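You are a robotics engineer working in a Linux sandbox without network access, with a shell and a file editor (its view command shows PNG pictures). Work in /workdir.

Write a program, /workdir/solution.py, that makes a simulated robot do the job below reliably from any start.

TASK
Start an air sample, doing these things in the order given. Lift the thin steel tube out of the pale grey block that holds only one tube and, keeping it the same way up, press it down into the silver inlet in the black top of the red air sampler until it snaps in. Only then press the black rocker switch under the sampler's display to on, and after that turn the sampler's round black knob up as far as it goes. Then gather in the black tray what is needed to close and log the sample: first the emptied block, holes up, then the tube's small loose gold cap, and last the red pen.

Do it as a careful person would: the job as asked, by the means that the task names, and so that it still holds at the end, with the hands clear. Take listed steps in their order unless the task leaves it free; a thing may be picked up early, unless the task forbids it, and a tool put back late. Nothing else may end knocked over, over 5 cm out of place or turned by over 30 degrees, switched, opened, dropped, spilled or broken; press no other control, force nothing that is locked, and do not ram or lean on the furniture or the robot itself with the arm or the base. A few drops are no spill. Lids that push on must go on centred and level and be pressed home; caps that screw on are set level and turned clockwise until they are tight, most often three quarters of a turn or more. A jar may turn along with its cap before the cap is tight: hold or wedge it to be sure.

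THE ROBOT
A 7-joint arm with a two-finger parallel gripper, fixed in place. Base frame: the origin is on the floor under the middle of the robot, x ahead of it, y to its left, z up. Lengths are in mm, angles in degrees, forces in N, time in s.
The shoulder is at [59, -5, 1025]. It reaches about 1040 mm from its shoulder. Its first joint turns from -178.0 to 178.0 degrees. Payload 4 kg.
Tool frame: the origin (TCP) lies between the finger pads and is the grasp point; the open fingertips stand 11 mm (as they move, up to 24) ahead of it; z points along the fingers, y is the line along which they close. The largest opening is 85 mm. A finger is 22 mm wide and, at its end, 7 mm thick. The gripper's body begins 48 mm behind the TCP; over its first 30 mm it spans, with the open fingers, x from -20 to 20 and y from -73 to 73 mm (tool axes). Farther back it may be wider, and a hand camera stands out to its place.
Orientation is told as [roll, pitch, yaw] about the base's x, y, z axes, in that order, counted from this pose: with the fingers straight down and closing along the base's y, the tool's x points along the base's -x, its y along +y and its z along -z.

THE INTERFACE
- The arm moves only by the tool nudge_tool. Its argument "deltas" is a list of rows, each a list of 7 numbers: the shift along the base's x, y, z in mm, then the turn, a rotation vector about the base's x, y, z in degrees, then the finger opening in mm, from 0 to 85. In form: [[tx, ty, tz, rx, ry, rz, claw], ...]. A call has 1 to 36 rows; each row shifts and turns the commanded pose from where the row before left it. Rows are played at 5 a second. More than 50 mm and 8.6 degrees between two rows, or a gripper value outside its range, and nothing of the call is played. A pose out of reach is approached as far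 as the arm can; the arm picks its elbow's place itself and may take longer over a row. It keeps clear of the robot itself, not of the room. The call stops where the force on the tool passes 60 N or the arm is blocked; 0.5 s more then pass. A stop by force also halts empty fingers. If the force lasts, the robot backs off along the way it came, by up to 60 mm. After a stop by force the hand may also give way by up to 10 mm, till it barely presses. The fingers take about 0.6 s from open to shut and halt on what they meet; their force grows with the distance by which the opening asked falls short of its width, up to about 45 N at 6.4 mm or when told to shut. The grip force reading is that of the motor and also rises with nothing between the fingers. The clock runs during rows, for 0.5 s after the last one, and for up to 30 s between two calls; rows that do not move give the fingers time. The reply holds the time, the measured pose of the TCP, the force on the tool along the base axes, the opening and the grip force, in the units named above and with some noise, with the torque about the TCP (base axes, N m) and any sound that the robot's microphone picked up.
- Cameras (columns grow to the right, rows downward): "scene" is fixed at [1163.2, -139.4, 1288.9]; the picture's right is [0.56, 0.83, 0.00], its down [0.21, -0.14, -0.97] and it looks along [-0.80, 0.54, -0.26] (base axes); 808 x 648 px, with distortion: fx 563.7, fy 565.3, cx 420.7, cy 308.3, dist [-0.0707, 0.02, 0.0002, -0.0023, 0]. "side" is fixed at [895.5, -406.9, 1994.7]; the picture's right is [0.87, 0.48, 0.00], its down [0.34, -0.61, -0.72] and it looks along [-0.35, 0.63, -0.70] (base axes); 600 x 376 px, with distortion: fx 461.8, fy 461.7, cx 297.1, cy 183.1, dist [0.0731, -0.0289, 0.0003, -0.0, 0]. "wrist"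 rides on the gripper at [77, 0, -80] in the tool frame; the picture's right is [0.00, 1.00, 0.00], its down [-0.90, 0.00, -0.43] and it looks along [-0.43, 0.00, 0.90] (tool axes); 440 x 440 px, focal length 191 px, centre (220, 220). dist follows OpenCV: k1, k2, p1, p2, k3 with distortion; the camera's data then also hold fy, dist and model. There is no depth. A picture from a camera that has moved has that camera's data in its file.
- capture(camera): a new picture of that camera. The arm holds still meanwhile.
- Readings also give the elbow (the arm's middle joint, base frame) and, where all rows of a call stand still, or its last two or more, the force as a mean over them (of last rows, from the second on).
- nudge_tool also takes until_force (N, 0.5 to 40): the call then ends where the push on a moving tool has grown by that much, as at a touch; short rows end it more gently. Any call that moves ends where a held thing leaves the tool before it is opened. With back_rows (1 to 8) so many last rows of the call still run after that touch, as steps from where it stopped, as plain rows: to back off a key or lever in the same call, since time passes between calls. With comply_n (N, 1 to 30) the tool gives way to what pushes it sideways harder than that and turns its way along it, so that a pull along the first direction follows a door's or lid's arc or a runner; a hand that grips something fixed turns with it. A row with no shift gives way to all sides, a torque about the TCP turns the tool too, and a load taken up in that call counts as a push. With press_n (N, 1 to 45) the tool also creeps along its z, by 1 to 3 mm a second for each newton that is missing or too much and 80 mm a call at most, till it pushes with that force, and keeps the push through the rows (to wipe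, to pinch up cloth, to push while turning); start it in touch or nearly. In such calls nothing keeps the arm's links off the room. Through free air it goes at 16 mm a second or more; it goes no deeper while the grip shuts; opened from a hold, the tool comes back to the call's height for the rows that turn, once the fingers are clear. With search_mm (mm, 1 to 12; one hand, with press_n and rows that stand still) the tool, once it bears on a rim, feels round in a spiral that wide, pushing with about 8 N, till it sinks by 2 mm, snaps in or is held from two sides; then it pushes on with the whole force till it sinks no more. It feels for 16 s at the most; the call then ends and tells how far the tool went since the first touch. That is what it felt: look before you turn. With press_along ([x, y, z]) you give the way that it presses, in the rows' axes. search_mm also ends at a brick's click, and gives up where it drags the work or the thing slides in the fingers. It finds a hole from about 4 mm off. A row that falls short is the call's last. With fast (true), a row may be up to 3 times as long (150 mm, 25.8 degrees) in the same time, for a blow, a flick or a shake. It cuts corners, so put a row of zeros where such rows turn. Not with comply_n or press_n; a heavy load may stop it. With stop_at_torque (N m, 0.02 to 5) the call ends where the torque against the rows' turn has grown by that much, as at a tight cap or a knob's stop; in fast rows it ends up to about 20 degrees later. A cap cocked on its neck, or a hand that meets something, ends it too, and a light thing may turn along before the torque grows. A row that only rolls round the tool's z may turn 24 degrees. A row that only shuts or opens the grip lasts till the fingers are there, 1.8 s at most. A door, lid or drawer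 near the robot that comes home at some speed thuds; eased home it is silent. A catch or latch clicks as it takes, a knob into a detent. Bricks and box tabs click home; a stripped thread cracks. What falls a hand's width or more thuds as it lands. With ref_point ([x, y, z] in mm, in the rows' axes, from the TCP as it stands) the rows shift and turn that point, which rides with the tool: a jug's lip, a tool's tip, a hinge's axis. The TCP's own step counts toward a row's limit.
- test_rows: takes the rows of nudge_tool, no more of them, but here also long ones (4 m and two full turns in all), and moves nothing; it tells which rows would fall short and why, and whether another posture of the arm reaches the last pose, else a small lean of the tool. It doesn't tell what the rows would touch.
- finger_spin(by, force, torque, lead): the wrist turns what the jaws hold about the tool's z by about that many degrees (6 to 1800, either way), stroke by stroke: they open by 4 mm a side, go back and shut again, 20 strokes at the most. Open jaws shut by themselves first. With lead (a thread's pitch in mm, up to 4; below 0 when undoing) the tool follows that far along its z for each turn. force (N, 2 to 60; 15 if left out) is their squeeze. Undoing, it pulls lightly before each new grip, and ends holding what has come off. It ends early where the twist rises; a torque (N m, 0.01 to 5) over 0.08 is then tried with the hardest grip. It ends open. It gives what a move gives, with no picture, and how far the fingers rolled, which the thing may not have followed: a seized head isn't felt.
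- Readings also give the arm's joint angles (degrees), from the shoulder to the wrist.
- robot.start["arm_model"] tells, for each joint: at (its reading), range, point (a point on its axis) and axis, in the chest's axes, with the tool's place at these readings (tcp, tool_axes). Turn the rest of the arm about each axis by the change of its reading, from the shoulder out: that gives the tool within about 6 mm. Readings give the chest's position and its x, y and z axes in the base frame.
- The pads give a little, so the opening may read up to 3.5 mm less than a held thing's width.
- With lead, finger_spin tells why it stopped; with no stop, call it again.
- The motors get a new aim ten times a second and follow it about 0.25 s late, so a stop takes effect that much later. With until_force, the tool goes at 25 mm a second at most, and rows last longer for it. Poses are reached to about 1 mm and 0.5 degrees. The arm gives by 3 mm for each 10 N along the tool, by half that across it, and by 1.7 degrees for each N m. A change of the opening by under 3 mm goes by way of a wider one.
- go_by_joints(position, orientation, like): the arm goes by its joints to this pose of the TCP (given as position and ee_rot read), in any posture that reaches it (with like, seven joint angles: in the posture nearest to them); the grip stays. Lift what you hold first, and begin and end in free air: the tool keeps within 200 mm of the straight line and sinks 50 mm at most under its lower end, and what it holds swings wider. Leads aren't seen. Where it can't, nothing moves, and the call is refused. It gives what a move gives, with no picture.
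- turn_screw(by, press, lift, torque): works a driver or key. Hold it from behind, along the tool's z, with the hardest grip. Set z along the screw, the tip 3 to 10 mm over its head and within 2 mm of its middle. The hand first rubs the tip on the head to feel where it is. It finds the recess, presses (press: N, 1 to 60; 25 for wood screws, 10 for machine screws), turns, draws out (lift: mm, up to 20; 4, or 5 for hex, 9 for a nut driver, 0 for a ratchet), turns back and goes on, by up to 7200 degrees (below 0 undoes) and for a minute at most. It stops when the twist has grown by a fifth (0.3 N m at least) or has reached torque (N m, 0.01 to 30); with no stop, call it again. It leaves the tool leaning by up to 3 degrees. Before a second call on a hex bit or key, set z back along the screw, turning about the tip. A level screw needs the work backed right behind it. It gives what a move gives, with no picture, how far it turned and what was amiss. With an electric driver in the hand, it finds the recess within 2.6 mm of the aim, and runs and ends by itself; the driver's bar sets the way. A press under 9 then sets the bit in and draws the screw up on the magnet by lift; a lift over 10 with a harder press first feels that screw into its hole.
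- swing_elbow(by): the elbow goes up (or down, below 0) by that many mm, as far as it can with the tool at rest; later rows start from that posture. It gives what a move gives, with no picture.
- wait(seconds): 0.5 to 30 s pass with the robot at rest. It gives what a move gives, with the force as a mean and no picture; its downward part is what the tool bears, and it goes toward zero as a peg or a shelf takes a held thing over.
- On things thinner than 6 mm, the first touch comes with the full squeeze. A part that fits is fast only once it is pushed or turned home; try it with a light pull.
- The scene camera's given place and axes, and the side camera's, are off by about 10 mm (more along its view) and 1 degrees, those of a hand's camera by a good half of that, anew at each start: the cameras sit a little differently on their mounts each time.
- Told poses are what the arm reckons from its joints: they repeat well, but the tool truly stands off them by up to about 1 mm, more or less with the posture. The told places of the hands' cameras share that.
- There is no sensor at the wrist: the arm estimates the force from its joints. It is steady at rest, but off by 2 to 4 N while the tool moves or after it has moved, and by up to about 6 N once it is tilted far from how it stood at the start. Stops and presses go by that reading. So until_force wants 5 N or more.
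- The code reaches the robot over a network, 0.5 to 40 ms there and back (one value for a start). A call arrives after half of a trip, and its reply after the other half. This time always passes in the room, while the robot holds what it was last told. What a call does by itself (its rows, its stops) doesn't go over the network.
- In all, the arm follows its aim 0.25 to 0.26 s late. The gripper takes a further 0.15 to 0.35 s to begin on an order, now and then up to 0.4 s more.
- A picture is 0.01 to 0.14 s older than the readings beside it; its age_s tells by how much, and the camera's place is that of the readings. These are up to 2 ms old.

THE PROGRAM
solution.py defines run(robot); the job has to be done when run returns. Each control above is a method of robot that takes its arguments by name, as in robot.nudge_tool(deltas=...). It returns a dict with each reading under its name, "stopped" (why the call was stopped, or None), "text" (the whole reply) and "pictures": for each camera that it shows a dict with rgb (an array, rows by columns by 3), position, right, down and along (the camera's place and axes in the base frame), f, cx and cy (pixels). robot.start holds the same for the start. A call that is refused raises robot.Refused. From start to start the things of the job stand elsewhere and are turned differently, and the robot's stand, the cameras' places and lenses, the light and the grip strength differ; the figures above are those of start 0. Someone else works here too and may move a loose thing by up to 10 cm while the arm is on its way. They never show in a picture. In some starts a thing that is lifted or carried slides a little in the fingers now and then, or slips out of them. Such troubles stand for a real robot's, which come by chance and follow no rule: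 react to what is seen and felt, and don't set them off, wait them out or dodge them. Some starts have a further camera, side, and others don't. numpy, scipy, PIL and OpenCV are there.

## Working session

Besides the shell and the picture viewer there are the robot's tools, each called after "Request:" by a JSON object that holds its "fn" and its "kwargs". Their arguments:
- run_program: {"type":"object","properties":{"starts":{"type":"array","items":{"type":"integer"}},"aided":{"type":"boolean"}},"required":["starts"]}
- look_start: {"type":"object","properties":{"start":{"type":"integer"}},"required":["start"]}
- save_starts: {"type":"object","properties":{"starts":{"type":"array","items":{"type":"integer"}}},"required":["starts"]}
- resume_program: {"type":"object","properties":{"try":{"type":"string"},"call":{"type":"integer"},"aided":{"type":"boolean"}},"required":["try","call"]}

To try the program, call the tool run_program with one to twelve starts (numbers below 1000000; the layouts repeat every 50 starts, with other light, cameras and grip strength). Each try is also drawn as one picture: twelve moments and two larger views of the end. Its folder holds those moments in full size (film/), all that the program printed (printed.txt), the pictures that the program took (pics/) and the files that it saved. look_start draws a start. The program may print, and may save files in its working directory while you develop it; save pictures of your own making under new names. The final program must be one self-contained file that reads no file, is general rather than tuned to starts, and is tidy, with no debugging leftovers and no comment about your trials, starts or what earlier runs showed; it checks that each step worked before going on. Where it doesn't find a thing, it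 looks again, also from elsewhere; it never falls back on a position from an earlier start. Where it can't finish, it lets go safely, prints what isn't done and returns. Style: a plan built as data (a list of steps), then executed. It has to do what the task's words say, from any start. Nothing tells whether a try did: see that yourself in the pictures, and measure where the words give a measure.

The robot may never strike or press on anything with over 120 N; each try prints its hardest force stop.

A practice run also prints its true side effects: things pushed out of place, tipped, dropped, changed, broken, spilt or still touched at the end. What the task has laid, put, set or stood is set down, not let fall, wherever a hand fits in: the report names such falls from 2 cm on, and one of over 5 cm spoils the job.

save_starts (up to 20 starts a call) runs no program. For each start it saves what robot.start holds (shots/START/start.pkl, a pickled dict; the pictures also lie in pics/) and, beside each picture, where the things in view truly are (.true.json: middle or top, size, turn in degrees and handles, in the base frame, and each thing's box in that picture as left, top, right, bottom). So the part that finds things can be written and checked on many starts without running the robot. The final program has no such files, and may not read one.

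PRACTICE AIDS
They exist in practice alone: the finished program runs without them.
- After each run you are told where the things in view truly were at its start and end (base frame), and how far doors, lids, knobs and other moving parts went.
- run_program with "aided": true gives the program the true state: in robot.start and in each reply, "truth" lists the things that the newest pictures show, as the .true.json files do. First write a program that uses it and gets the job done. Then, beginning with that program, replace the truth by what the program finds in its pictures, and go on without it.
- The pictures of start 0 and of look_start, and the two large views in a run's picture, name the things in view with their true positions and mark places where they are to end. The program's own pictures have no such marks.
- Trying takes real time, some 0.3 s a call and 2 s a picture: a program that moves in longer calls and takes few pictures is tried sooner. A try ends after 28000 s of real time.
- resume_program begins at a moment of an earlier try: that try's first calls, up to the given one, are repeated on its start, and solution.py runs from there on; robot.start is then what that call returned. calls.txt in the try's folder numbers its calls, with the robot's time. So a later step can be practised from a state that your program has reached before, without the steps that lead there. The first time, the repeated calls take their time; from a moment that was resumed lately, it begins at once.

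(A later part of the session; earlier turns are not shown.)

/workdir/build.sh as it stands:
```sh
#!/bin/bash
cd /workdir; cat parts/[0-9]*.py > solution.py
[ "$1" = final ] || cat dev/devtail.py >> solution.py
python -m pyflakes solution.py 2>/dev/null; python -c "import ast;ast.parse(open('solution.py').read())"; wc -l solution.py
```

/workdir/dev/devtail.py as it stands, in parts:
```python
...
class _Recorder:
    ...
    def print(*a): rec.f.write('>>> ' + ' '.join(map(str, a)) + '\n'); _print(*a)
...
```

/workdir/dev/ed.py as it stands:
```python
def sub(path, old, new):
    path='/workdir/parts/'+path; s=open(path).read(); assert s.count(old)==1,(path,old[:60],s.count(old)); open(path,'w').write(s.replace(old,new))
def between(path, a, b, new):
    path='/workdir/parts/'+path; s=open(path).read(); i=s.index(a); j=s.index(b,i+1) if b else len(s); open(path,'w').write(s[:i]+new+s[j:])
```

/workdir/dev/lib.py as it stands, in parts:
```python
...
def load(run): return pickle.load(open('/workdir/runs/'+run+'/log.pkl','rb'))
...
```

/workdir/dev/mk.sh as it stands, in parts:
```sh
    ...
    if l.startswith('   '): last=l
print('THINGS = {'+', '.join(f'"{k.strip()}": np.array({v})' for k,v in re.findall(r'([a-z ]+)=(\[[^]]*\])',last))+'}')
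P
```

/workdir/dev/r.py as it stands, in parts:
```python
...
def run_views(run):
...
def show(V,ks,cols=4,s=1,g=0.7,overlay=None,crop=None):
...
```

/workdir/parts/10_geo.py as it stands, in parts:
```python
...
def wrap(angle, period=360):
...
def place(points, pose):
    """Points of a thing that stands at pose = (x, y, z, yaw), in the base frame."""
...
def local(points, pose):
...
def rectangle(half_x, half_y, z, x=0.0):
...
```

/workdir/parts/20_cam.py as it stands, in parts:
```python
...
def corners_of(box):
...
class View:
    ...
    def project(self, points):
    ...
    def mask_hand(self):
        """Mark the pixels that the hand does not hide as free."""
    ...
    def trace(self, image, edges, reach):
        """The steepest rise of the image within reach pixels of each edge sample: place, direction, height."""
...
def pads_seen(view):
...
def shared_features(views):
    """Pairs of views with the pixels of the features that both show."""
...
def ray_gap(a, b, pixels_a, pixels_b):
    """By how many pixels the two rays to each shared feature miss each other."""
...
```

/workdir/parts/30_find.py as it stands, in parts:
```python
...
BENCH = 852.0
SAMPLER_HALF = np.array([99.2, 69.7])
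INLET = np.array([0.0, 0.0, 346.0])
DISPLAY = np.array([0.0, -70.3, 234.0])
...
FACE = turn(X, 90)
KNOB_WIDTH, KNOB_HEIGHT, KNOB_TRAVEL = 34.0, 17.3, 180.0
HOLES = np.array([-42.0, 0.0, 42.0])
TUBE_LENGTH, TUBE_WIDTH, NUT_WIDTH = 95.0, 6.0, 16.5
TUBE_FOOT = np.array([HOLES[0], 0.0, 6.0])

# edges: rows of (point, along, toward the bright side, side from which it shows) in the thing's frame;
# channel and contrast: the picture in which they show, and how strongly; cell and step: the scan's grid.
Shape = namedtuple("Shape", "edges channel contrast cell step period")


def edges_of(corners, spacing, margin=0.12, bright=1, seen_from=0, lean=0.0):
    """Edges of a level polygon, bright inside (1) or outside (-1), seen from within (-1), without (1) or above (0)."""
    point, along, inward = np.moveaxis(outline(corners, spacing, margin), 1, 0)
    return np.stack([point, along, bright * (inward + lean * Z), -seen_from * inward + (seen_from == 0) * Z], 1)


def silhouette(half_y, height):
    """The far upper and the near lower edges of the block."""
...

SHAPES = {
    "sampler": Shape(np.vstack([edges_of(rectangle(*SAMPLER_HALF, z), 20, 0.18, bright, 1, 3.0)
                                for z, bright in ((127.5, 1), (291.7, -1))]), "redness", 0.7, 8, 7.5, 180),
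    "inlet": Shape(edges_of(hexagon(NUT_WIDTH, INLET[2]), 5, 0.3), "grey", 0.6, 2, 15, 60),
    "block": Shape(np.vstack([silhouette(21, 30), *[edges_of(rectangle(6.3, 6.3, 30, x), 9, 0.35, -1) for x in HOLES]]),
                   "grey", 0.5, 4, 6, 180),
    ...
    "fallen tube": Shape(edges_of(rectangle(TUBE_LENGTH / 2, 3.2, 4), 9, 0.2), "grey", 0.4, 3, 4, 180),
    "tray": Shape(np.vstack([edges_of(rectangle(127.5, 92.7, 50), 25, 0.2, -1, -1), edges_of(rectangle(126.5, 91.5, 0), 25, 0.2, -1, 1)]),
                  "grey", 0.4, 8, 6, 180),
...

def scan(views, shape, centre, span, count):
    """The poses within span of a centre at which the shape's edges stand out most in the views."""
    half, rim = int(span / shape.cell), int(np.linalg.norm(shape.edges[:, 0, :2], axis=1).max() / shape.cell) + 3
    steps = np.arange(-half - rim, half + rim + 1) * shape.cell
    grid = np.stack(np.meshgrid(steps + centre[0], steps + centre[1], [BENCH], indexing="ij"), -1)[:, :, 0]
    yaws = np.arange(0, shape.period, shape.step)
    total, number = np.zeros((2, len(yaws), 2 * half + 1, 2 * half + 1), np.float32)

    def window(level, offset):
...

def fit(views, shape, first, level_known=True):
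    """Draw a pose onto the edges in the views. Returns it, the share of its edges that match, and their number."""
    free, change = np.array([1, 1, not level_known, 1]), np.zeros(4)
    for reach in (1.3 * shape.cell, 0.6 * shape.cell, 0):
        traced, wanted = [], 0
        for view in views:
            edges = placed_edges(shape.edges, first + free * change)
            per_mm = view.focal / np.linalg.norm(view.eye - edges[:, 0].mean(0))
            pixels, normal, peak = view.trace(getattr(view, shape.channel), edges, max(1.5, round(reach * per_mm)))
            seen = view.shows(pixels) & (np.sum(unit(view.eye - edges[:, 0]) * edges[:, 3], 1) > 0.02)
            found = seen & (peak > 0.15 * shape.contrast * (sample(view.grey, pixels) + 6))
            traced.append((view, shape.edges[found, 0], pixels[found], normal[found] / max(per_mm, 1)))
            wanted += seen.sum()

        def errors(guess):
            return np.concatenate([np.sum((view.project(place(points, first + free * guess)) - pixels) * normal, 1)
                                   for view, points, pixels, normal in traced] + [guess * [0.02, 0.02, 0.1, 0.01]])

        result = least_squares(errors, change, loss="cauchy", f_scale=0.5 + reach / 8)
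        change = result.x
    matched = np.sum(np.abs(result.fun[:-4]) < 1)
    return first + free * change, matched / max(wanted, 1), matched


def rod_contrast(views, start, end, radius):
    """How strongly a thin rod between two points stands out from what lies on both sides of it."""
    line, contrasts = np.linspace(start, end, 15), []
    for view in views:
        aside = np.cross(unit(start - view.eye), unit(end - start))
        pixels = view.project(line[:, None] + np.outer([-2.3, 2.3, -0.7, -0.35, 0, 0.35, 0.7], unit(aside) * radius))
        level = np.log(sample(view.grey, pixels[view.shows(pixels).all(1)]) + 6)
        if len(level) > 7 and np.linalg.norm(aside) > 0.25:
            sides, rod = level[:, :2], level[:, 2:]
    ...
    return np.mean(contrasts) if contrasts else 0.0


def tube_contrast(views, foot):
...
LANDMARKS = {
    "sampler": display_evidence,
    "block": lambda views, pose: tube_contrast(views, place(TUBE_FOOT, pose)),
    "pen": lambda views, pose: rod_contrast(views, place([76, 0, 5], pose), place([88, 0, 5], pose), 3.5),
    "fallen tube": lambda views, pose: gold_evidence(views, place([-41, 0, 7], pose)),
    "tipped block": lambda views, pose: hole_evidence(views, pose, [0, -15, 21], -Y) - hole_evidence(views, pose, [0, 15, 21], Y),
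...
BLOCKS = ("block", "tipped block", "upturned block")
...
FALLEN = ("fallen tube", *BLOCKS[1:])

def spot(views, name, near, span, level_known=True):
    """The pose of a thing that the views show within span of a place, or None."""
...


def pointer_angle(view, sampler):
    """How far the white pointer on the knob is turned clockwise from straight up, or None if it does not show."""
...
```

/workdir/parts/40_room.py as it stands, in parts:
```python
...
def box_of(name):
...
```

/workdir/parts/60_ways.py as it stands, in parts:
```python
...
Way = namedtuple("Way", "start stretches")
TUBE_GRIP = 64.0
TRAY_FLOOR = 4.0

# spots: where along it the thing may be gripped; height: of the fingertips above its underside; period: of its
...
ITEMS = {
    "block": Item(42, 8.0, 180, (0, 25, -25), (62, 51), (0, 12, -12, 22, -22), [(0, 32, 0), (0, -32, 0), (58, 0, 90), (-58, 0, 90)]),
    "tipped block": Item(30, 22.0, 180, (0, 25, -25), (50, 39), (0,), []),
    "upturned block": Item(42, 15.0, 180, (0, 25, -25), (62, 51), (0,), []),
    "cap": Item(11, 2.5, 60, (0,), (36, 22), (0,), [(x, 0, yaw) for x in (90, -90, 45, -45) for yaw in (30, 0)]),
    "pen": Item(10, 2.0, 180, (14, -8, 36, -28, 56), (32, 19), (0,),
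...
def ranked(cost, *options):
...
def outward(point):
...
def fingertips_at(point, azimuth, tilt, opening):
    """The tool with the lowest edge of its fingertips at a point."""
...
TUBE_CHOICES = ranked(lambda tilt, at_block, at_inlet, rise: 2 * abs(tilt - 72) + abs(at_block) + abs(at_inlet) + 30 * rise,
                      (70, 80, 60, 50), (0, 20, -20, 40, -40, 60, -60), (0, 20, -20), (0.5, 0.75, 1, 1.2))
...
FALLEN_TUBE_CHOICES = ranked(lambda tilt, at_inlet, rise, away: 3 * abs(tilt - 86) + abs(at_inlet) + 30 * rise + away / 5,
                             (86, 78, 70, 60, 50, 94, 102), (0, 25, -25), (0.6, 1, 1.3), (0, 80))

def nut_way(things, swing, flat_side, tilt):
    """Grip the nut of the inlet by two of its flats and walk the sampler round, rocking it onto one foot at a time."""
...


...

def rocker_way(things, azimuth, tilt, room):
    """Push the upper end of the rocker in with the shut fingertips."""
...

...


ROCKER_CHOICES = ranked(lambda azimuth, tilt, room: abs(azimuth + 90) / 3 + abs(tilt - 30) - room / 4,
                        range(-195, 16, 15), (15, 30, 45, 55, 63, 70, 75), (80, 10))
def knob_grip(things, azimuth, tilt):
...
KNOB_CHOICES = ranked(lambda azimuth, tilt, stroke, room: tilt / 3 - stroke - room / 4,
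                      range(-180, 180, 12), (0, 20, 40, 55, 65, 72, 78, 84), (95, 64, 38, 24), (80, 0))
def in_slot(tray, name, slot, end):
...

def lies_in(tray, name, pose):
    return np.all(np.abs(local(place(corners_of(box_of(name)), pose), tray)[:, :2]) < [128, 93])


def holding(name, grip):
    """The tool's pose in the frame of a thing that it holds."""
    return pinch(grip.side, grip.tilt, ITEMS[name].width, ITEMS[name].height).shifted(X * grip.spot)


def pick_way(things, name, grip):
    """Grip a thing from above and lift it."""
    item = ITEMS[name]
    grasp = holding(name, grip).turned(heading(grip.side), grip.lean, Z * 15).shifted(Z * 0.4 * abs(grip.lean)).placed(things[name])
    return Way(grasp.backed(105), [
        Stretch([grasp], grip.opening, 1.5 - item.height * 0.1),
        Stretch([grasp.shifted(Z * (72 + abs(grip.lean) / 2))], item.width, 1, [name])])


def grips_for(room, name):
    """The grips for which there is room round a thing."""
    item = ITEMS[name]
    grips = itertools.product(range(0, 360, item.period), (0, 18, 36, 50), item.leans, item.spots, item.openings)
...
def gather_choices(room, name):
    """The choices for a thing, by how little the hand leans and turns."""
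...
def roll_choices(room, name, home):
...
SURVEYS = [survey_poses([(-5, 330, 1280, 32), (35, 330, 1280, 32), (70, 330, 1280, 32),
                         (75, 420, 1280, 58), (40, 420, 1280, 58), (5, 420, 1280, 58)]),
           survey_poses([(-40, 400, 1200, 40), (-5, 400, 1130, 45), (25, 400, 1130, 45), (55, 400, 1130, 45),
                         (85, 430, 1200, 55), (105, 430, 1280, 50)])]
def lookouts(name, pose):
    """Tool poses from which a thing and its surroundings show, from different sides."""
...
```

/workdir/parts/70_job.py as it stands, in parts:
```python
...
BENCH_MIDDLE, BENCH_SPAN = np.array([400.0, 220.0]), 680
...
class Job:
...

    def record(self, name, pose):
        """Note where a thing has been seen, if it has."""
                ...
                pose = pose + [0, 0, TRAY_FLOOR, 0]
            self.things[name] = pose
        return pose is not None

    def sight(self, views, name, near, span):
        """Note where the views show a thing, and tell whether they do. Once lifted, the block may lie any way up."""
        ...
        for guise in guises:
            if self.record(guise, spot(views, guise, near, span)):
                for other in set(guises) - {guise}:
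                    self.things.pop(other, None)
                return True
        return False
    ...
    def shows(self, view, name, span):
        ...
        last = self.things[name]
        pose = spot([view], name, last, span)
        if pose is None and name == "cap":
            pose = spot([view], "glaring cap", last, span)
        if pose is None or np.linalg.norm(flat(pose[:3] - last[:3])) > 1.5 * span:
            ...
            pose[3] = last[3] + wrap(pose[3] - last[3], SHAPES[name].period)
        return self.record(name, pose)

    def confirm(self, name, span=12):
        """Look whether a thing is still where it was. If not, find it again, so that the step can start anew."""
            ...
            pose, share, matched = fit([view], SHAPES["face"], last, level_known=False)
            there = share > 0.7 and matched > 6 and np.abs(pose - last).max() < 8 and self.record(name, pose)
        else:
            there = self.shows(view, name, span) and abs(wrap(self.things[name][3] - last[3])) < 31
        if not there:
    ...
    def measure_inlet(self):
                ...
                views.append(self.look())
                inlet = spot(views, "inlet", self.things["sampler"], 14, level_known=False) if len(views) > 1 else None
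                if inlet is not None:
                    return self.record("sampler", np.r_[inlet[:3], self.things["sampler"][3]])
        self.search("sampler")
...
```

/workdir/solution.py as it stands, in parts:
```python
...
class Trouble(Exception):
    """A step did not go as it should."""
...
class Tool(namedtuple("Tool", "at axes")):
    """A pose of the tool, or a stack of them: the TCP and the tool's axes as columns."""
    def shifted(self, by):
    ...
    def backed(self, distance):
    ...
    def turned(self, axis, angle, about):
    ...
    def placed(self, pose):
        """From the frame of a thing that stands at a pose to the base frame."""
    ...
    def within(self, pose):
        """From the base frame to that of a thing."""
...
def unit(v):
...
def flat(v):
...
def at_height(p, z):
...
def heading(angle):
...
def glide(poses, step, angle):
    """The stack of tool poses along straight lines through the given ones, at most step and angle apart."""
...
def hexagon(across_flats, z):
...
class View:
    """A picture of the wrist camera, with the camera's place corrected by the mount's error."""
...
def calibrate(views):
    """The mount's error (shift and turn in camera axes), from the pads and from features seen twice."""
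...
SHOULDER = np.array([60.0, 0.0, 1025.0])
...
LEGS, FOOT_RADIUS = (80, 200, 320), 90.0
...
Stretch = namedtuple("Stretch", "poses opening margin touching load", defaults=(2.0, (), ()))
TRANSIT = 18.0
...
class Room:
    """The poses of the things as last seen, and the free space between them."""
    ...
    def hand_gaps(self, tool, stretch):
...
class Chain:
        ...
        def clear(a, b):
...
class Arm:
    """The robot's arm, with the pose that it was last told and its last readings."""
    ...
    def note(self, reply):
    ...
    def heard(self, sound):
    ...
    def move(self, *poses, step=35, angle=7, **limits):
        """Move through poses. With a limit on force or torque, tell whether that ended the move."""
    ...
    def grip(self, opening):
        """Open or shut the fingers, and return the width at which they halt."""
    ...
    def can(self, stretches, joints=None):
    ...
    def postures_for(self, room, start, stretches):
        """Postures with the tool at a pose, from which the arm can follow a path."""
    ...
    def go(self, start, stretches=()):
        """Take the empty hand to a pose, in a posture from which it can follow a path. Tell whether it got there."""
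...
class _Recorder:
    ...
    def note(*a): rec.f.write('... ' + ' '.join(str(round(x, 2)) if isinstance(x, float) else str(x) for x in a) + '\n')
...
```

View /workdir/dev/a.png

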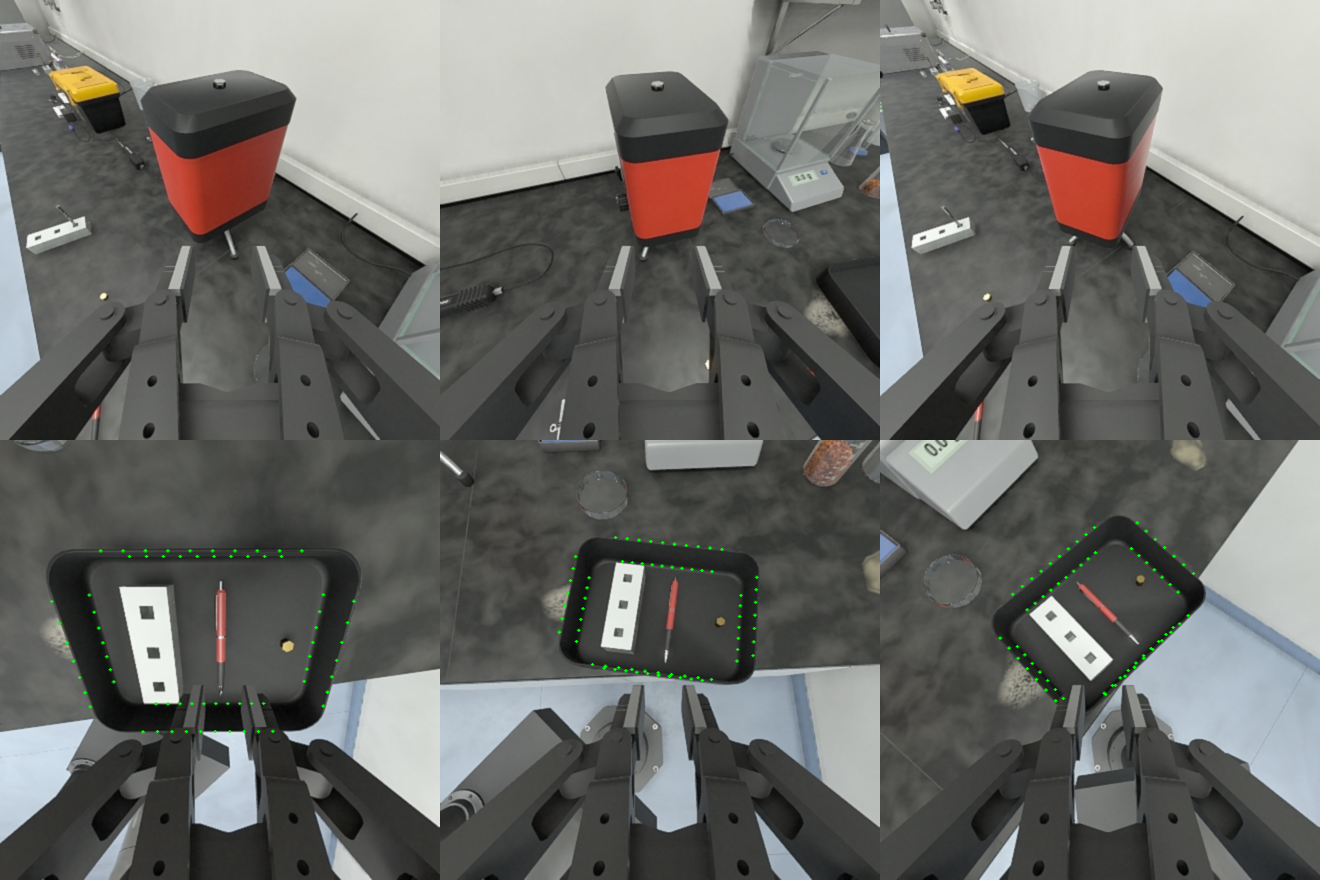

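```bash
cd /workdir && cat > dev/t22.py <<'E'
exec(open('/workdir/dev/r.py').read())
import glob,os,re
for run in sys.argv[1:]:
    V=run_views(run); m=np.load(f'runs/{run}/mount.npy')
    tr=open(f'runs/{run}/trace.txt').read()
    n=len(re.findall('picture',tr.split('== bring')[0]))
    feats=list(shared_features(V[:n])); nf=sum(int((np.abs(ray_gap(*p))<1).sum()) for p in feats)
    # reference: pads of all views, features among static groups
    idx=[int(x) for x in re.findall(r'picture (\d+)',tr)]
    W=V[:n]+V[n:][::max(1,(len(V)-n)//14)][:16]
    for v in W: v.remount(m); v.mask_hand()
    F=list(shared_features(W)); mount=m.copy()
    def remount(g):
        for v in W: v.remount(g)
    for reach,slack in ((1.5,3),(1.5,1.5),(1.5,1)):
        remount(mount)
        pads=[(v,pads_seen(v),*v.trace(v.grey,pads_seen(v),reach)) for v in W[:n]]
        fits=[np.abs(ray_gap(*p))<slack for p in F]
        def errors(g):
            remount(g)
            return np.concatenate([np.sum((v.project(e[:,0])-px)*nn,1)[pk>2] for v,e,px,nn,pk in pads]+[ray_gap(*p)[f] for p,f in zip(F,fits)]+[g[3:]*0.3])
        mount=least_squares(errors,mount,loss='cauchy',f_scale=slack/4).x
    np.save(f'runs/{run}/mount_ref.npy',mount)
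    print(run,n,nf,sum(int(f.sum()) for f in fits),m.round(2),(mount-m).round(2),flush=True)
E
python dev/t22.py $(ls -d runs/022_* | xargs -n1 basename)
```

```text
022_start4 6 517 1805 [ 1.89  3.86 -2.02 -0.22 -0.04 -0.01] [ 0.07  0.18 -0.04  0.11 -0.06 -0.04]
022_start53 6 734 2409 [-2.59 -1.46 13.14  0.11  0.2   0.64] [-0.01  0.01 -0.03  0.01  0.01  0.01]
022_start55 6 1382 6469 [-2.29  1.04  4.16 -0.08  0.16  0.17] [ 0.01 -0.02  0.07 -0.01 -0.03 -0.03]
022_start60 5 649 2543 [-1.97  2.7  -0.57  0.16  0.    0.37] [-0.04  0.2  -0.06  0.14  0.06  0.07]
022_start64 6 590 3021 [-5.57  0.34 -1.66 -0.29 -0.08 -0.5 ] [-0.01  0.12 -0.08  0.06 -0.01 -0.02]
022_start71 6 912 5954 [ 0.83 -3.52  4.4   0.85 -0.15  0.67] [ 0.    0.02 -0.02  0.02  0.03  0.05]
022_start73 6 1015 3365 [ 1.11 -0.01 -7.32  0.65  0.85  0.42] [ 0.06 -0.04  0.02 -0.02 -0.05 -0.03]
022_start75 6 1262 2769 [-2.04 -1.41 -2.51  0.13 -0.58 -0.11] [-0.01 -0.06 -0.04 -0.05 -0.01 -0.03]
022_start79 5 444 2028 [ 6.51  2.17  1.29  0.23 -0.4   0.03] [-0.   -0.08  0.02 -0.05  0.    0.01]
022_start81 6 1135 2945 [ 6.81 -4.91 13.1  -0.57  0.05 -0.15] [-0.   -0.02 -0.02 -0.01  0.    0.  ]
022_start88 6 1391 2818 [-5.38 -0.97  5.99 -0.   -0.22 -0.65] [-0.02 -0.08  0.2   0.02  0.08  0.11]
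022_start89 6 1602 3559 [-5.71 -3.16 -0.84  0.39 -0.41  0.29] [ 0.01 -0.01  0.02 -0.   -0.    0.01]
```

```bash
cd /workdir && python - <<'E'
exec(open('dev/ed.py').read())
between('30_find.py','def spot(','def pointer_angle','''def lies_in(tray, name, pose):
    return np.all(np.abs(local(place(corners_of(box_of(name)), pose), tray)[:, :2]) < [128, 93])


def spot(views, name, near, span, tray=None):
    """The pose of a thing that the views show within span of a place, on the bench or in the tray, or None."""
    shape, landmark, wide = SHAPES[name], LANDMARKS.get(name), span > 50
    fits = []
    for first in scan(views, shape, near, span, 4 if wide else 1):
        raised = tray is not None and np.all(np.abs(local(first[:3], tray)[:2]) < TRAY_HALF)
        fits.append(fit(views, shape, first + [0, 0, TRAY_FLOOR * raised, 0], level_known=name != "inlet"))
    for pose, share, matched in sorted(fits, key=lambda found: -found[2] * found[1] ** 2):
        if share > 0.78 and matched > 0.35 * len(shape.edges):
            if landmark:
                pose = max(pose, pose + [0, 0, 0, 180], key=lambda turned: landmark(views, turned))
            if not (wide and name in FALLEN) or landmark(views, pose) > 0.02:
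                return pose
    return None


''')
between('30_find.py','def lies_in(','def spot(','')
sub('30_find.py','TUBE_LENGTH, TUBE_WIDTH','TRAY_HALF, TRAY_FLOOR = (127.5, 92.7), 4.0\nTUBE_LENGTH, TUBE_WIDTH')
sub('30_find.py','rectangle(127.5, 92.7, 50)','rectangle(*TRAY_HALF, 50)')
sub('60_ways.py','TRAY_FLOOR = 4.0\n','')
sub('60_ways.py','< [128, 93])','< TRAY_HALF)')
between('70_job.py','    def record(','    def sight(','''    def spot(self, views, name, near, span):
        return spot(views, name, near, span, None if name == "tray" else self.things.get("tray"))

''')
sub('70_job.py','''            if self.record(guise, spot(views, guise, near, span)):
                for other in set(guises) - {guise}:
                    self.things.pop(other, None)
                return True''','''            pose = self.spot(views, guise, near, span)
            if pose is not None:
                for other in guises:
                    self.things.pop(other, None)
                self.things[guise] = pose
                return True''')
sub('70_job.py','''        pose = spot([view], name, last, span)
        if pose is None and name == "cap":
            pose = spot([view], "glaring cap", last, span)''','''        pose = self.spot([view], name, last, span)
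        if pose is None and name == "cap":
            pose = self.spot([view], "glaring cap", last, span)''')
sub('70_job.py','''        return self.record(name, pose)

    def confirm''','''        self.things[name] = pose
        return True

    def confirm''')
sub('70_job.py','''            there = share > 0.7 and matched > 6 and np.abs(pose - last).max() < 8 and self.record(name, pose)
''','''            there = share > 0.7 and matched > 6 and np.abs(pose - last).max() < 8
            self.things[name] = pose if there else last
''')
sub('70_job.py','''self.things["sampler"], 14, level_known=False)''','''self.things["sampler"], 14)''')
sub('70_job.py','''                    return self.record("sampler", np.r_[inlet[:3], self.things["sampler"][3]])''','''                    self.things["sampler"] = np.r_[inlet[:3], self.things["sampler"][3]]
                    return''')
E
./build.sh; cat > dev/t23.py <<'E'
exec(open('/workdir/dev/r.py').read())
import glob,os,re,inspect
src=open('/workdir/parts/30_find.py').read()
exec(src[src.index('def fit('):src.index('def rod_contrast')].replace('def fit(','def fit3(').replace('matched = np.sum(np.abs(result.fun[:-4]) < 1)','matched = np.array([np.sum(np.abs(result.fun[:-4]) < t) for t in (1,1.5,2)])'))
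rows=[]
for run in sys.argv[1:]:
    V=run_views(run); tr=open(f'runs/{run}/trace.txt').read()
    n=len(re.findall('picture',tr.split('\n==')[0]))
    line=[l for l in tr.splitlines() if l.startswith('   ')][0]
    th={k.strip():np.array(eval(v)) for k,v in re.findall(r'([a-z ]+)=(\[[^]]*\])',line)}
    for name in ('sampler','tray','block','cap','pen'):
        sh=SHAPES[name]
        for p in scan(V[:n],sh,BENCH_MIDDLE,BENCH_SPAN,4):
            q,s,m=fit3(V[:n],sh,p); true=np.hypot(*(q-th[name])[:2])<8 and (name=='cap' or abs(wrap(q[3]-th[name][3],180))<8)
            rows.append((run,name,true,s,m/len(sh.edges)))
pickle.dump(rows,open('dev/t23.pkl','wb'))
for name in ('sampler','tray','block','cap','pen'):
    T=np.array([r[3] for r in rows if r[1]==name and r[2]]); F=np.array([r[3]*(r[4]>0.35) for r in rows if r[1]==name and not r[2]])
    print(name,len(T),'true low',np.sort(T,0)[:3].T.round(2).tolist(),'false high',np.sort(F,0)[-3:].T.round(2).tolist())
E
python dev/t23.py $(ls -d runs/022_* runs/017_* runs/011_* | xargs -n1 basename)
```

```text
1512 solution.py
sampler 28 true low [[0.89, 0.93, 0.94], [0.89, 0.94, 0.95], [0.91, 0.94, 0.95]] false high [[0.47, 0.47, 0.48], [0.49, 0.49, 0.51], [0.49, 0.5, 0.51]]
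tray 28 true low [[0.83, 0.83, 0.87], [0.83, 0.93, 0.94], [0.83, 0.94, 0.96]] false high [[0.59, 0.6, 0.61], [0.63, 0.65, 0.68], [0.68, 0.73, 0.75]]
block 28 true low [[0.92, 0.92, 0.92], [0.94, 0.94, 0.94], [0.95, 0.96, 0.97]] false high [[0.72, 0.72, 0.76], [0.72, 0.72, 0.76], [0.74, 0.74, 0.77]]
cap 41 true low [[0.9, 0.9, 0.98], [1.0, 1.0, 1.0], [1.0, 1.0, 1.0]] false high [[0.43, 0.47, 0.58], [0.47, 0.47, 0.67], [0.5, 0.5, 0.67]]
pen 28 true low [[0.88, 0.9, 0.91], [0.96, 0.98, 1.0], [0.99, 1.0, 1.0]] false high [[0.73, 0.76, 0.77], [0.73, 0.76, 0.77], [0.73, 0.76, 0.77]]
```

```bash
cd /workdir && python - <<'E'
exec(open('dev/ed.py').read())
between('30_find.py','# edges: rows of','def edges_of','''# edges: rows of (point, along, toward the bright side, side from which it shows) in the thing's frame;
# channel and contrast: the picture in which they show, and how strongly; share: how many of them have to match;
# cell, step and period: the grid of places and turns that is scanned.
Shape = namedtuple("Shape", "edges channel contrast share cell step period")


''')
between('30_find.py','SHAPES = {','def scan(','''def red_band():
    """The lower and the upper edges of the sampler's red case."""
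    return np.vstack([edges_of(rectangle(*SAMPLER_HALF, z), 20, 0.18, bright, 1, 3.0) for z, bright in ((127.5, 1), (291.7, -1))])


HOLE_EDGES = np.vstack([edges_of(rectangle(6.3, 6.3, 30, x), 9, 0.35, -1) for x in HOLES])
DISPLAY_EDGES = edges_of(rectangle(64.5, 20.5, 0), 8, bright=-1) @ FACE.T + np.outer([1, 0, 0, 0], DISPLAY)
TRAY_EDGES = np.vstack([edges_of(rectangle(*TRAY_HALF, 50), 25, 0.2, -1, -1), edges_of(rectangle(126.5, 91.5, 0), 25, 0.2, -1, 1)])
SHAPES = {
    "sampler": Shape(red_band(), "redness", 0.7, 0.65, 8, 7.5, 180),
    "face": Shape(np.vstack([red_band(), DISPLAY_EDGES]), "redness", 0.7, 0.65, 4, 7.5, 360),
    "inlet": Shape(edges_of(hexagon(NUT_WIDTH, INLET[2]), 5, 0.3), "grey", 0.6, 0.78, 2, 15, 60),
    "block": Shape(np.vstack([silhouette(21, 30), HOLE_EDGES]), "grey", 0.5, 0.8, 4, 6, 180),
    "tipped block": Shape(silhouette(15, 42), "grey", 0.5, 0.8, 4, 6, 180),
    "upturned block": Shape(silhouette(21, 30), "grey", 0.5, 0.85, 4, 6, 180),
    "cap": Shape(edges_of(hexagon(12, 12), 5, 0.3), "goldness", 0.35, 0.74, 3, 30, 60),
    "glaring cap": Shape(edges_of(hexagon(12, 12), 5, 0.3), "grey", 0.8, 0.74, 2, 15, 60),
    "pen": Shape(edges_of(rectangle(40.9, 4.9, 6), 9, 0.2), "redness", 0.4, 0.79, 3, 6, 180),
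    "fallen tube": Shape(edges_of(rectangle(TUBE_LENGTH / 2, 3.2, 4), 9, 0.2), "grey", 0.4, 0.75, 3, 4, 180),
    "tray": Shape(TRAY_EDGES, "grey", 0.4, 0.73, 8, 6, 180),
}


''')
sub('30_find.py','np.abs(result.fun[:-4]) < 1)','np.abs(result.fun[:-4]) < 1.5)')
sub('30_find.py','if share > 0.78 and','if share > shape.share and')
between('60_ways.py','def nut_way(','def rocker_way','''def nut_way(things, swing, flat_side, tilt, home):
    """Grip the nut of the inlet by two of its flats and walk the sampler round, rocking it onto one foot at a time."""
    sampler, own = things["sampler"], ["body", "seated tube"]
    azimuth, count = sampler[3] + flat_side, int(abs(swing) / 10) + 1
    grasp = fingertips_at(place(INLET - Z * 6, sampler) + heading(azimuth) * 3, azimuth, tilt, NUT_WIDTH)
    held, walk, stride = grasp.within(sampler), [grasp], swing / count

    def pivoted(leg):
        return np.r_[place((heading(leg) - heading(leg + stride)) * FOOT_RADIUS, sampler), sampler[3] + stride]

    for _ in range(count):
        leg = min(LEGS, key=lambda leg: np.linalg.norm(pivoted(leg)[:2] - home[:2]))
        foot = place(heading(leg) * FOOT_RADIUS, sampler)
        rocked = walk[-1].turned(heading(sampler[3] + leg + 90), 2, foot)
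        sampler = pivoted(leg)
        walk += [rocked, rocked.turned(Z, stride, foot), held.placed(sampler)]
    return Way(grasp.shifted(Z * 30).backed(50), [
        Stretch([grasp.shifted(Z * 10), grasp], 36, 2, own),
        Stretch(walk, 36, 2, own),
        Stretch([walk[-1].shifted(Z * 10), walk[-1].shifted(Z * 30).backed(50)], 36, 2, own)])


def nut_choices(sampler, swing, home):
    def cost(part, flat_side, tilt, _):
        return 3 * abs(swing - part) + abs(wrap(sampler[3] + flat_side + part / 2 - outward(sampler))) + abs(tilt - 55)

    return ranked(cost, {np.clip(swing, -most, most) for most in (90, 60, 30, 15)}, range(0, 360, 60), (55, 60, 48), [home])


''')
E
cat > parts/70_job.py <<'E'
# ---------------------------------------------------------------- the job

BENCH_MIDDLE, BENCH_SPAN = np.array([400.0, 220.0]), 680
# Where the tube is tried, in mm along and across the fingers, until it snaps in.
INLET_TRIES = [(0, 0), (-3.5, 0), (3.5, 0), (2, 3.3), (2, -3.3), (-2, 3.3), (-2, -3.3), (7, 0), (-7, 0), (10.5, 0), (-10.5, 0)]


class Job:
    """The steps of the job. Each one checks its own result and raises Trouble if that is not as it should be."""

    def __init__(self, robot):
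        self.robot, self.room = robot, Room()
        self.things, self.arm = self.room.things, Arm(robot, self.room)
        self.mount = None
        self.homes = {}  # where things stood before the hand moved them
        self.doubted = {}  # things that have to be found anew, with the place round which to look
        self.load, self.way_back = None, []  # what the hand carries, and the poses that lead back to its place

    # Seeing

    def look(self):
        self.arm.note(self.robot.wait(seconds=0.5))
        picture = self.robot.capture(camera="wrist")["pictures"]["wrist"]
        return View(picture, self.arm.width, np.zeros(6) if self.mount is None else self.mount)

    def sight(self, views, name, near, span):
        """Note where the views show a thing, and tell whether they do. Once lifted, the block may lie any way up."""
        guises = BLOCKS if name in BLOCKS and "block" in self.homes else [name]
        for guise in guises:
            pose = spot(views, guise, near, span, self.things.get("tray"))
            if pose is not None:
                for other in guises:
                    self.things.pop(other, None)
                self.things[guise] = pose
                return True
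        return False

    def survey(self, names):
        """Look over the whole bench for things, and from further places for those that do not show."""
        views = []
        for poses in SURVEYS:
            views += [self.look() for pose in poses if self.arm.go(pose)]
            if len(views) > 2:
                self.mount = calibrate(views) if self.mount is None else self.mount
                names = [name for name in names if not self.sight(views, name, BENCH_MIDDLE, BENCH_SPAN)]
            if not names:
                return views
        raise Trouble("not found: " + ", ".join(names))

    def search(self, name, near):
        """Find a thing anew, round a place or else anywhere on the bench. Return the views of it."""
        views = []
        for pose in lookouts(name, near):
            if self.arm.go(pose):
                views.append(self.look())
                if len(views) > 1 and self.sight(views[-3:], name, near, 160):
                    return views
        return self.survey([name])

    def doubt(self, *names):
        self.doubted.update({name: self.things[name] for name in names})

    def settle_doubts(self):
        """Find the things again that may no longer be where they were."""
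        for name, near in list(self.doubted.items()):
            if name != "tube":
                self.search(name, near)
            elif not self.tube_in_block(self.search("block", self.things["block"])):
                self.search("fallen tube", near)
                self.room.absent = ["tube", "seated tube"]
            del self.doubted[name]

    def tube_in_block(self, views):
        return tube_contrast(views, place(TUBE_FOOT, self.things["block"])) > 0.15

    def shows(self, view, name, span):
        """Whether a close view shows a thing within span of where it should be; its pose is then renewed."""
        last = self.things[name]
        for shape in ("cap", "glaring cap") if name == "cap" else [name]:
            pose = spot([view], shape, last, span, self.things["tray"])
            if pose is None or np.linalg.norm(pose[:2] - last[:2]) > 1.5 * span:
                continue
            pose[3] = last[3] + wrap(pose[3] - last[3], 360 if name == "pen" else SHAPES[name].period)
            if abs(pose[3] - last[3]) <= 30:
                self.things[name] = pose
                return True
        return False

    def confirm(self, name, span=12):
        """Look whether a thing is still where it was, and return the view."""
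        view = self.look()
        if not self.shows(view, name, span):
            self.doubt(name)
            raise Trouble(f"the {name} is not where it was")
        return view

    def confirm_face(self):
        last = self.things["sampler"]
        pose, share, matched = fit([self.look()], SHAPES["face"], last, level_known=False)
        if share < SHAPES["face"].share or matched < 7 or np.abs(pose - last).max() > 8:
            self.doubt("sampler")
            raise Trouble("the sampler is not where it was")
        self.things["sampler"] = pose

    def measure_inlet(self):
        views, sampler = [], self.things["sampler"]
        for pose in lookouts("inlet", sampler):
            if self.arm.go(pose):
                views.append(self.look())
                inlet = spot(views, "inlet", sampler, 14) if len(views) > 1 else None
                if inlet is not None:
                    self.things["sampler"] = np.r_[inlet[:3], sampler[3]]
                    return
        self.doubt("sampler")
        raise Trouble("the inlet is not where it was")

    # Handling

    def approach(self, way_of, choices):
        """Go to the start of the first way that is open, and return its choice."""
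        for choice in choices:
            way = way_of(self.things, *choice)
            if self.arm.go(*way):
                self.arm.grip(way.stretches[0].opening)
                return choice
        raise Trouble("no way is open to the arm")

    def stretches(self, way_of, choice):
        """The poses of each stretch of a way, for the things as they have just been seen."""
        stretches = way_of(self.things, *choice).stretches
        if not self.arm.can(stretches):
            raise Trouble("the way is no longer open")
        return [stretch.poses for stretch in stretches]

    def reach_in(self, name, poses):
        if self.arm.move(*poses, step=5, until_force=9):
            self.doubt(name)
            raise Trouble("the hand met something")

    def seize(self, name, width, opening=0):
        if abs(self.arm.grip(opening) - width) > 4.5:
            self.doubt(name)
            raise Trouble(f"the fingers halted at {self.arm.width:.0f} mm, not at {width:.0f}")

    def carry(self, name, lift, onward):
        """Lift what the hand holds and take it through further poses, noting the way back."""
        self.load = name
        for poses, step in ((lift, 10), (onward, 30)):
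            self.way_back[:0] = [*poses[-2::-1], self.arm.told]
            self.arm.move(*poses, step=step)
            if self.arm.width < 2:
                raise Trouble(f"the {name} slipped out")
        self.way_back.insert(0, self.arm.told)

    def release(self):
        self.load, self.way_back = None, []
        self.arm.grip(self.arm.width + 14)

    def set_down(self, pose):
        """Lower what the hand holds until it rests, and let go of it."""
        if not self.arm.move(pose.shifted(-Z * 20), step=2.5, until_force=6):
            raise Trouble(f"the {self.load} found nothing to rest on")
        self.release()

    def let_go(self):
        """Put back what the hand holds, open it and draw it away."""
        arm = self.arm
        if self.load and arm.grip(0) > 2:
            self.doubted[self.load] = np.r_[at_height(self.way_back[-1].at, BENCH), 0]
            *back, grasp = self.way_back
            self.way_back = [grasp]
            arm.move(*back, grasp.shifted(Z * 35), step=25)
            self.set_down(grasp)
        elif self.load:
            self.doubted[self.load] = np.r_[at_height(arm.tool.at, BENCH), 0]
            self.release()
        elif arm.opening < arm.width - 1:
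            self.release()
        for away in (arm.told.backed(70), arm.told.backed(30), arm.told.shifted(Z * 60)):
            if self.room.hand_gaps(arm.told, Stretch((), arm.opening)) < TRANSIT and arm.can([Stretch([away], arm.opening, 0)]):
                arm.move(away, step=12)

    def fetch(self, name, way_of, choices):
        """Pick a thing up and carry it. Return the choice that was taken, the pose of release and the way out."""
        choice = self.approach(way_of, choices)
        self.confirm(name)
        grasp, lift, onward, (release,), leave = self.stretches(way_of, choice)
        self.reach_in(name, grasp)
        if name != "cap":
            self.confirm(name, 6)
        self.seize(name, ITEMS[name].width)
        self.homes.setdefault(name, self.things[name])
        self.carry(name, lift, onward)
        return choice, release, leave

    def fetch_tube(self):
        """Take the tube from its block, or from where it has fallen, to the inlet. Return the seat and the way out."""
        name = "fallen tube" if "fallen tube" in self.things else "block"
        way_of, choices = (tube_way, TUBE_CHOICES) if name == "block" else (fallen_tube_way, FALLEN_TUBE_CHOICES)
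        choice = self.approach(way_of, choices)
        view = self.confirm(name)
        if name == "block" and not self.tube_in_block([view]):
            self.doubted["tube"] = self.things["block"]
            raise Trouble("the tube is not in the block")
        grasp, lift, onward, (seat,), leave = self.stretches(way_of, choice)
        self.reach_in(name, grasp)
        self.look()
        self.seize(name, TUBE_WIDTH)
        self.carry("tube" if name == "block" else name, lift, onward)
        self.look()
        return seat, leave

    def right_block(self):
        """If the block has tumbled, roll it a quarter turn at a time until its holes are up."""
        for name in ("upturned block", "tipped block"):
            if name in self.things:
                _, release, leave = self.fetch(name, roll_way, roll_choices(self.room, name, self.homes["block"]))
                self.arm.move(release, step=3, until_force=6)
                self.doubted["block"] = self.homes["block"]
                self.release()
                self.arm.move(*leave, step=8)
                self.settle_doubts()
        if "block" not in self.things:
            raise Trouble("the block does not lie holes up")

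    def workable(self, swing):
        """Whether rocker and knob would be within reach with the sampler turned by an angle."""
        room = Room(dict(self.things, sampler=self.things["sampler"] + [0, 0, 0, swing]), ())
        needs = [(rocker_way, [choice for choice in ROCKER_CHOICES if choice[2] == 10]),
                 (knob_way, [choice for choice in KNOB_CHOICES if choice[2:] == (38, 0)])]
        return all(any(True for choice in choices for _ in self.arm.postures_for(room, *way_of(room.things, *choice)))
                   for way_of, choices in needs)

    def turn_sampler(self, yaw):
        """Turn the sampler on the spot, by the nut of its inlet."""
        arm = self.arm
        for _ in range(6):
            self.search("sampler", self.things["sampler"])
            swing = wrap(yaw - self.things["sampler"][3])
            if abs(swing) < 10:
                return
            choice = self.approach(nut_way, nut_choices(self.things["sampler"], swing, self.homes["sampler"]))
            (over, grasp), walk, leave = self.stretches(nut_way, choice)
            self.reach_in("sampler", [over])
            arm.move(grasp.shifted(-Z * 7), step=1.5, until_force=6)
            level = Z * (arm.tool.at[2] + 0.7 - grasp.at[2])
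            arm.move(grasp.shifted(level))
            self.seize("sampler", NUT_WIDTH, NUT_WIDTH - 7.5)
            self.things["sampler"] = self.things["sampler"] + [0, 0, 0, choice[0]]
            arm.move(*[pose.shifted(level) for pose in walk], step=3, angle=2.5)
            arm.grip(36)
            arm.move(*leave, step=10)
        raise Trouble("the sampler does not turn")

    # The steps

    def find_things(self):
        tool = self.arm.told
        if self.mount is None:
            self.arm.move(Tool(at_height(SHOULDER + heading(outward(tool.at)) * 310, 1140), tool.axes))
        self.survey([name for name in ("sampler", "tray", "block", "cap", "pen") if name not in self.things])
        self.homes["sampler"] = self.things["sampler"]
        self.arm.grip(40)

    def expose_controls(self):
        swings = (swing for swing in sorted(range(-120, 121, 12), key=abs) if self.workable(swing - 6) and self.workable(swing + 6))
        swing = next(swings, None)
        if swing is None:
            raise Trouble("the sampler's controls are out of reach")
        if swing:
            self.turn_sampler(self.things["sampler"][3] + swing + 15 * np.sign(swing))

    def seat_tube(self):
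        arm = self.arm
        self.measure_inlet()
        seat, leave = self.fetch_tube()
        arm.sounds.clear()
        for along, across in INLET_TRIES:
            offset = unit(flat(seat.axes[:, 2])) * along + seat.axes[:, 1] * across
            arm.move(Tool(at_height(seat.at + offset, min(arm.told.at[2], seat.at[2] + 25)), seat.axes))
            arm.move(seat.shifted(offset - Z * 14), step=1.5, until_force=7)
            if arm.heard("snap"):
                break
            arm.move(arm.told.shifted(Z * 12))
        else:
            raise Trouble("the tube did not snap in")
        self.room.absent = ["tube", "fallen tube"]
        self.release()
        arm.move(*leave, step=15)
        if arm.heard("pop") or tube_contrast([self.look()], place(INLET, self.things["sampler"])) < 0.15:
            raise Trouble("the tube does not stand in the inlet")

    def switch_on(self):
        arm = self.arm
        choice = self.approach(rocker_way, ROCKER_CHOICES)
        self.confirm_face()
        start, ((near,), (pressed,), _) = arm.told, self.stretches(rocker_way, choice)
        self.reach_in("sampler", [near])
        arm.sounds.clear()
        for depth in (0, 1.5, 3, 4.5):
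            if arm.move(pressed.shifted(unit(pressed.at - near.at) * depth), step=1.5, until_force=9) or arm.heard("click"):
                break
        arm.move(near, start, step=12)
        if not arm.heard("click"):
            raise Trouble("the switch did not click")

    def turn_knob(self):
        arm = self.arm
        choice = self.approach(knob_way, KNOB_CHOICES)
        self.confirm_face()
        start, (azimuth, tilt, stroke, _) = arm.told, choice
        way_in, _ = self.stretches(knob_way, choice)
        self.reach_in("sampler", way_in)
        expected = -np.inf
        for _ in range(14):
            pointer = pointer_angle(self.look(), self.things["sampler"])
            note("pointer", pointer, expected)
            if pointer is None:
                raise Trouble("the knob's pointer does not show")
            if KNOB_TRAVEL - 8 < pointer < expected - 5:
                arm.move(*way_in[-2::-1], start, step=12)
                return
            angle = min(stroke, max(KNOB_TRAVEL - pointer, 0) + 12)
            arc = [knob_grip(self.things, azimuth - part, tilt) for part in np.linspace(0, angle, int(angle / 5) + 2)]
            self.seize("sampler", KNOB_WIDTH, KNOB_WIDTH - 3)
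            arm.move(*arc[1:], angle=5.1)
            arm.grip(48)
            arm.move(*arc[-2::-1], angle=5.1)
            expected = pointer + angle
        raise Trouble("the knob did not reach its stop")

    def restore_sampler(self):
        if abs(wrap(self.things["sampler"][3] - self.homes["sampler"][3])) > 10:
            self.turn_sampler(self.homes["sampler"][3])

    def in_tray(self, name):
        return name in self.things and lies_in(self.things["tray"], name, self.things[name])

    def gather(self, name):
        arm = self.arm
        self.right_block()
        gathered = ["tray", *filter(self.in_tray, ITEMS)]
        choice, release, leave = self.fetch(name, gather_way, gather_choices(self.room, name))
        if arm.move(release.shifted(Z * 24), step=5, until_force=8):
            self.doubt(*gathered)
            raise Trouble(f"the {name} met something above the tray")
        self.set_down(release)
        self.things[name] = in_slot(self.things["tray"], name, *choice[2:4])
        arm.move(*leave, step=15)
        view = self.look()
        _, share, matched = fit([view], SHAPES["tray"], self.things["tray"])
        note("tray", name, share, matched)
        if share < 0.5 or matched < 10:
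            self.doubt(*gathered)
        if not self.shows(view, name, 25):
            self.doubt(name)
        self.settle_doubts()
        if not self.in_tray(name):
            raise Trouble(f"the {name} is not in the tray")

    def withdraw(self):
        if not any(self.arm.go(pose) for pose in SURVEYS[0][:3]):
            raise Trouble("no way is open to the arm")


Step = namedtuple("Step", "title action arguments", defaults=[()])
ATTEMPTS = 8
PLAN = [
    Step("find the things", Job.find_things),
    Step("bring the sampler's controls within reach", Job.expose_controls),
    Step("press the tube into the inlet", Job.seat_tube),
    Step("press the switch to on", Job.switch_on),
    Step("turn the knob up", Job.turn_knob),
    Step("turn the sampler back as it stood", Job.restore_sampler),
    Step("put the block in the tray", Job.gather, ["block"]),
    Step("put the cap in the tray", Job.gather, ["cap"]),
    Step("put the pen in the tray", Job.gather, ["pen"]),
    Step("take the hand clear", Job.withdraw),
]


def perform(job, step):
    """Do a step, letting go and starting it anew after any trouble. Tell whether it got done."""
    for _ in range(ATTEMPTS):
        try:
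            job.settle_doubts()
            step.action(job, *step.arguments)
            return True
        except (Trouble, job.robot.Refused) as trouble:
            print(f"{step.title}: {trouble}")
        for _ in range(3):
            try:
                job.let_go()
                break
            except (Trouble, job.robot.Refused) as trouble:
                print(f"letting go: {trouble}")
    return False


def run(robot):
    job = Job(robot)
    for number, step in enumerate(PLAN):
        if not perform(job, step):
            print("Not done: " + "; ".join(left.title for left in PLAN[number:]))
            return
    print("The job is done.")
E
python - <<'E'
exec(open('/workdir/dev/ed.py').read())
sub('30_find.py','raised = tray is not None and np.all','raised = tray is not None and name != "tray" and np.all')
E
cat > dev/x2.py <<'E'


# deliberate drops: each kind of thing is let fall once, at a random point and tilt
_carry = Job.carry
def _dropping(job, name, lift, onward):
    rng = job.__dict__.setdefault("rng", np.random.default_rng(int(1000 * abs(sum(job.things["tray"][:2]))) % 99991))
    done = job.__dict__.setdefault("dropped", set())
    if name in done or name not in DROPS: return _carry(job, name, lift, onward)
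    done.add(name); arm = job.arm
    job.load = name; job.way_back = [arm.told]
    arm.move(*lift, step=10)
    path = glide([arm.told, *onward], 30, 7); k = rng.integers(1, max(2, int(len(path.at) * 0.7)))
    poses = [Tool(a, b) for a, b in zip(path.at[1:k + 1], path.axes[1:k + 1])]
    last = poses[-1].turned(heading(rng.uniform(0, 360)), DROPS[name] * rng.uniform(0.4, 1), poses[-1].at)
    if arm.can([Stretch([*poses, last], arm.width, 5, [name])]): poses.append(last)
    arm.move(*poses); arm.grip(arm.width + 20); arm.grip(0)
    raise Trouble("DROPPED ON PURPOSE")
Job.carry = _dropping
DROPS = {"tube": 10, "block": 50, "cap": 50, "pen": 30}
E
./build.sh; cat dev/x2.py >> solution.py; python -c "import solution"
```

```text
1538 solution.py
```

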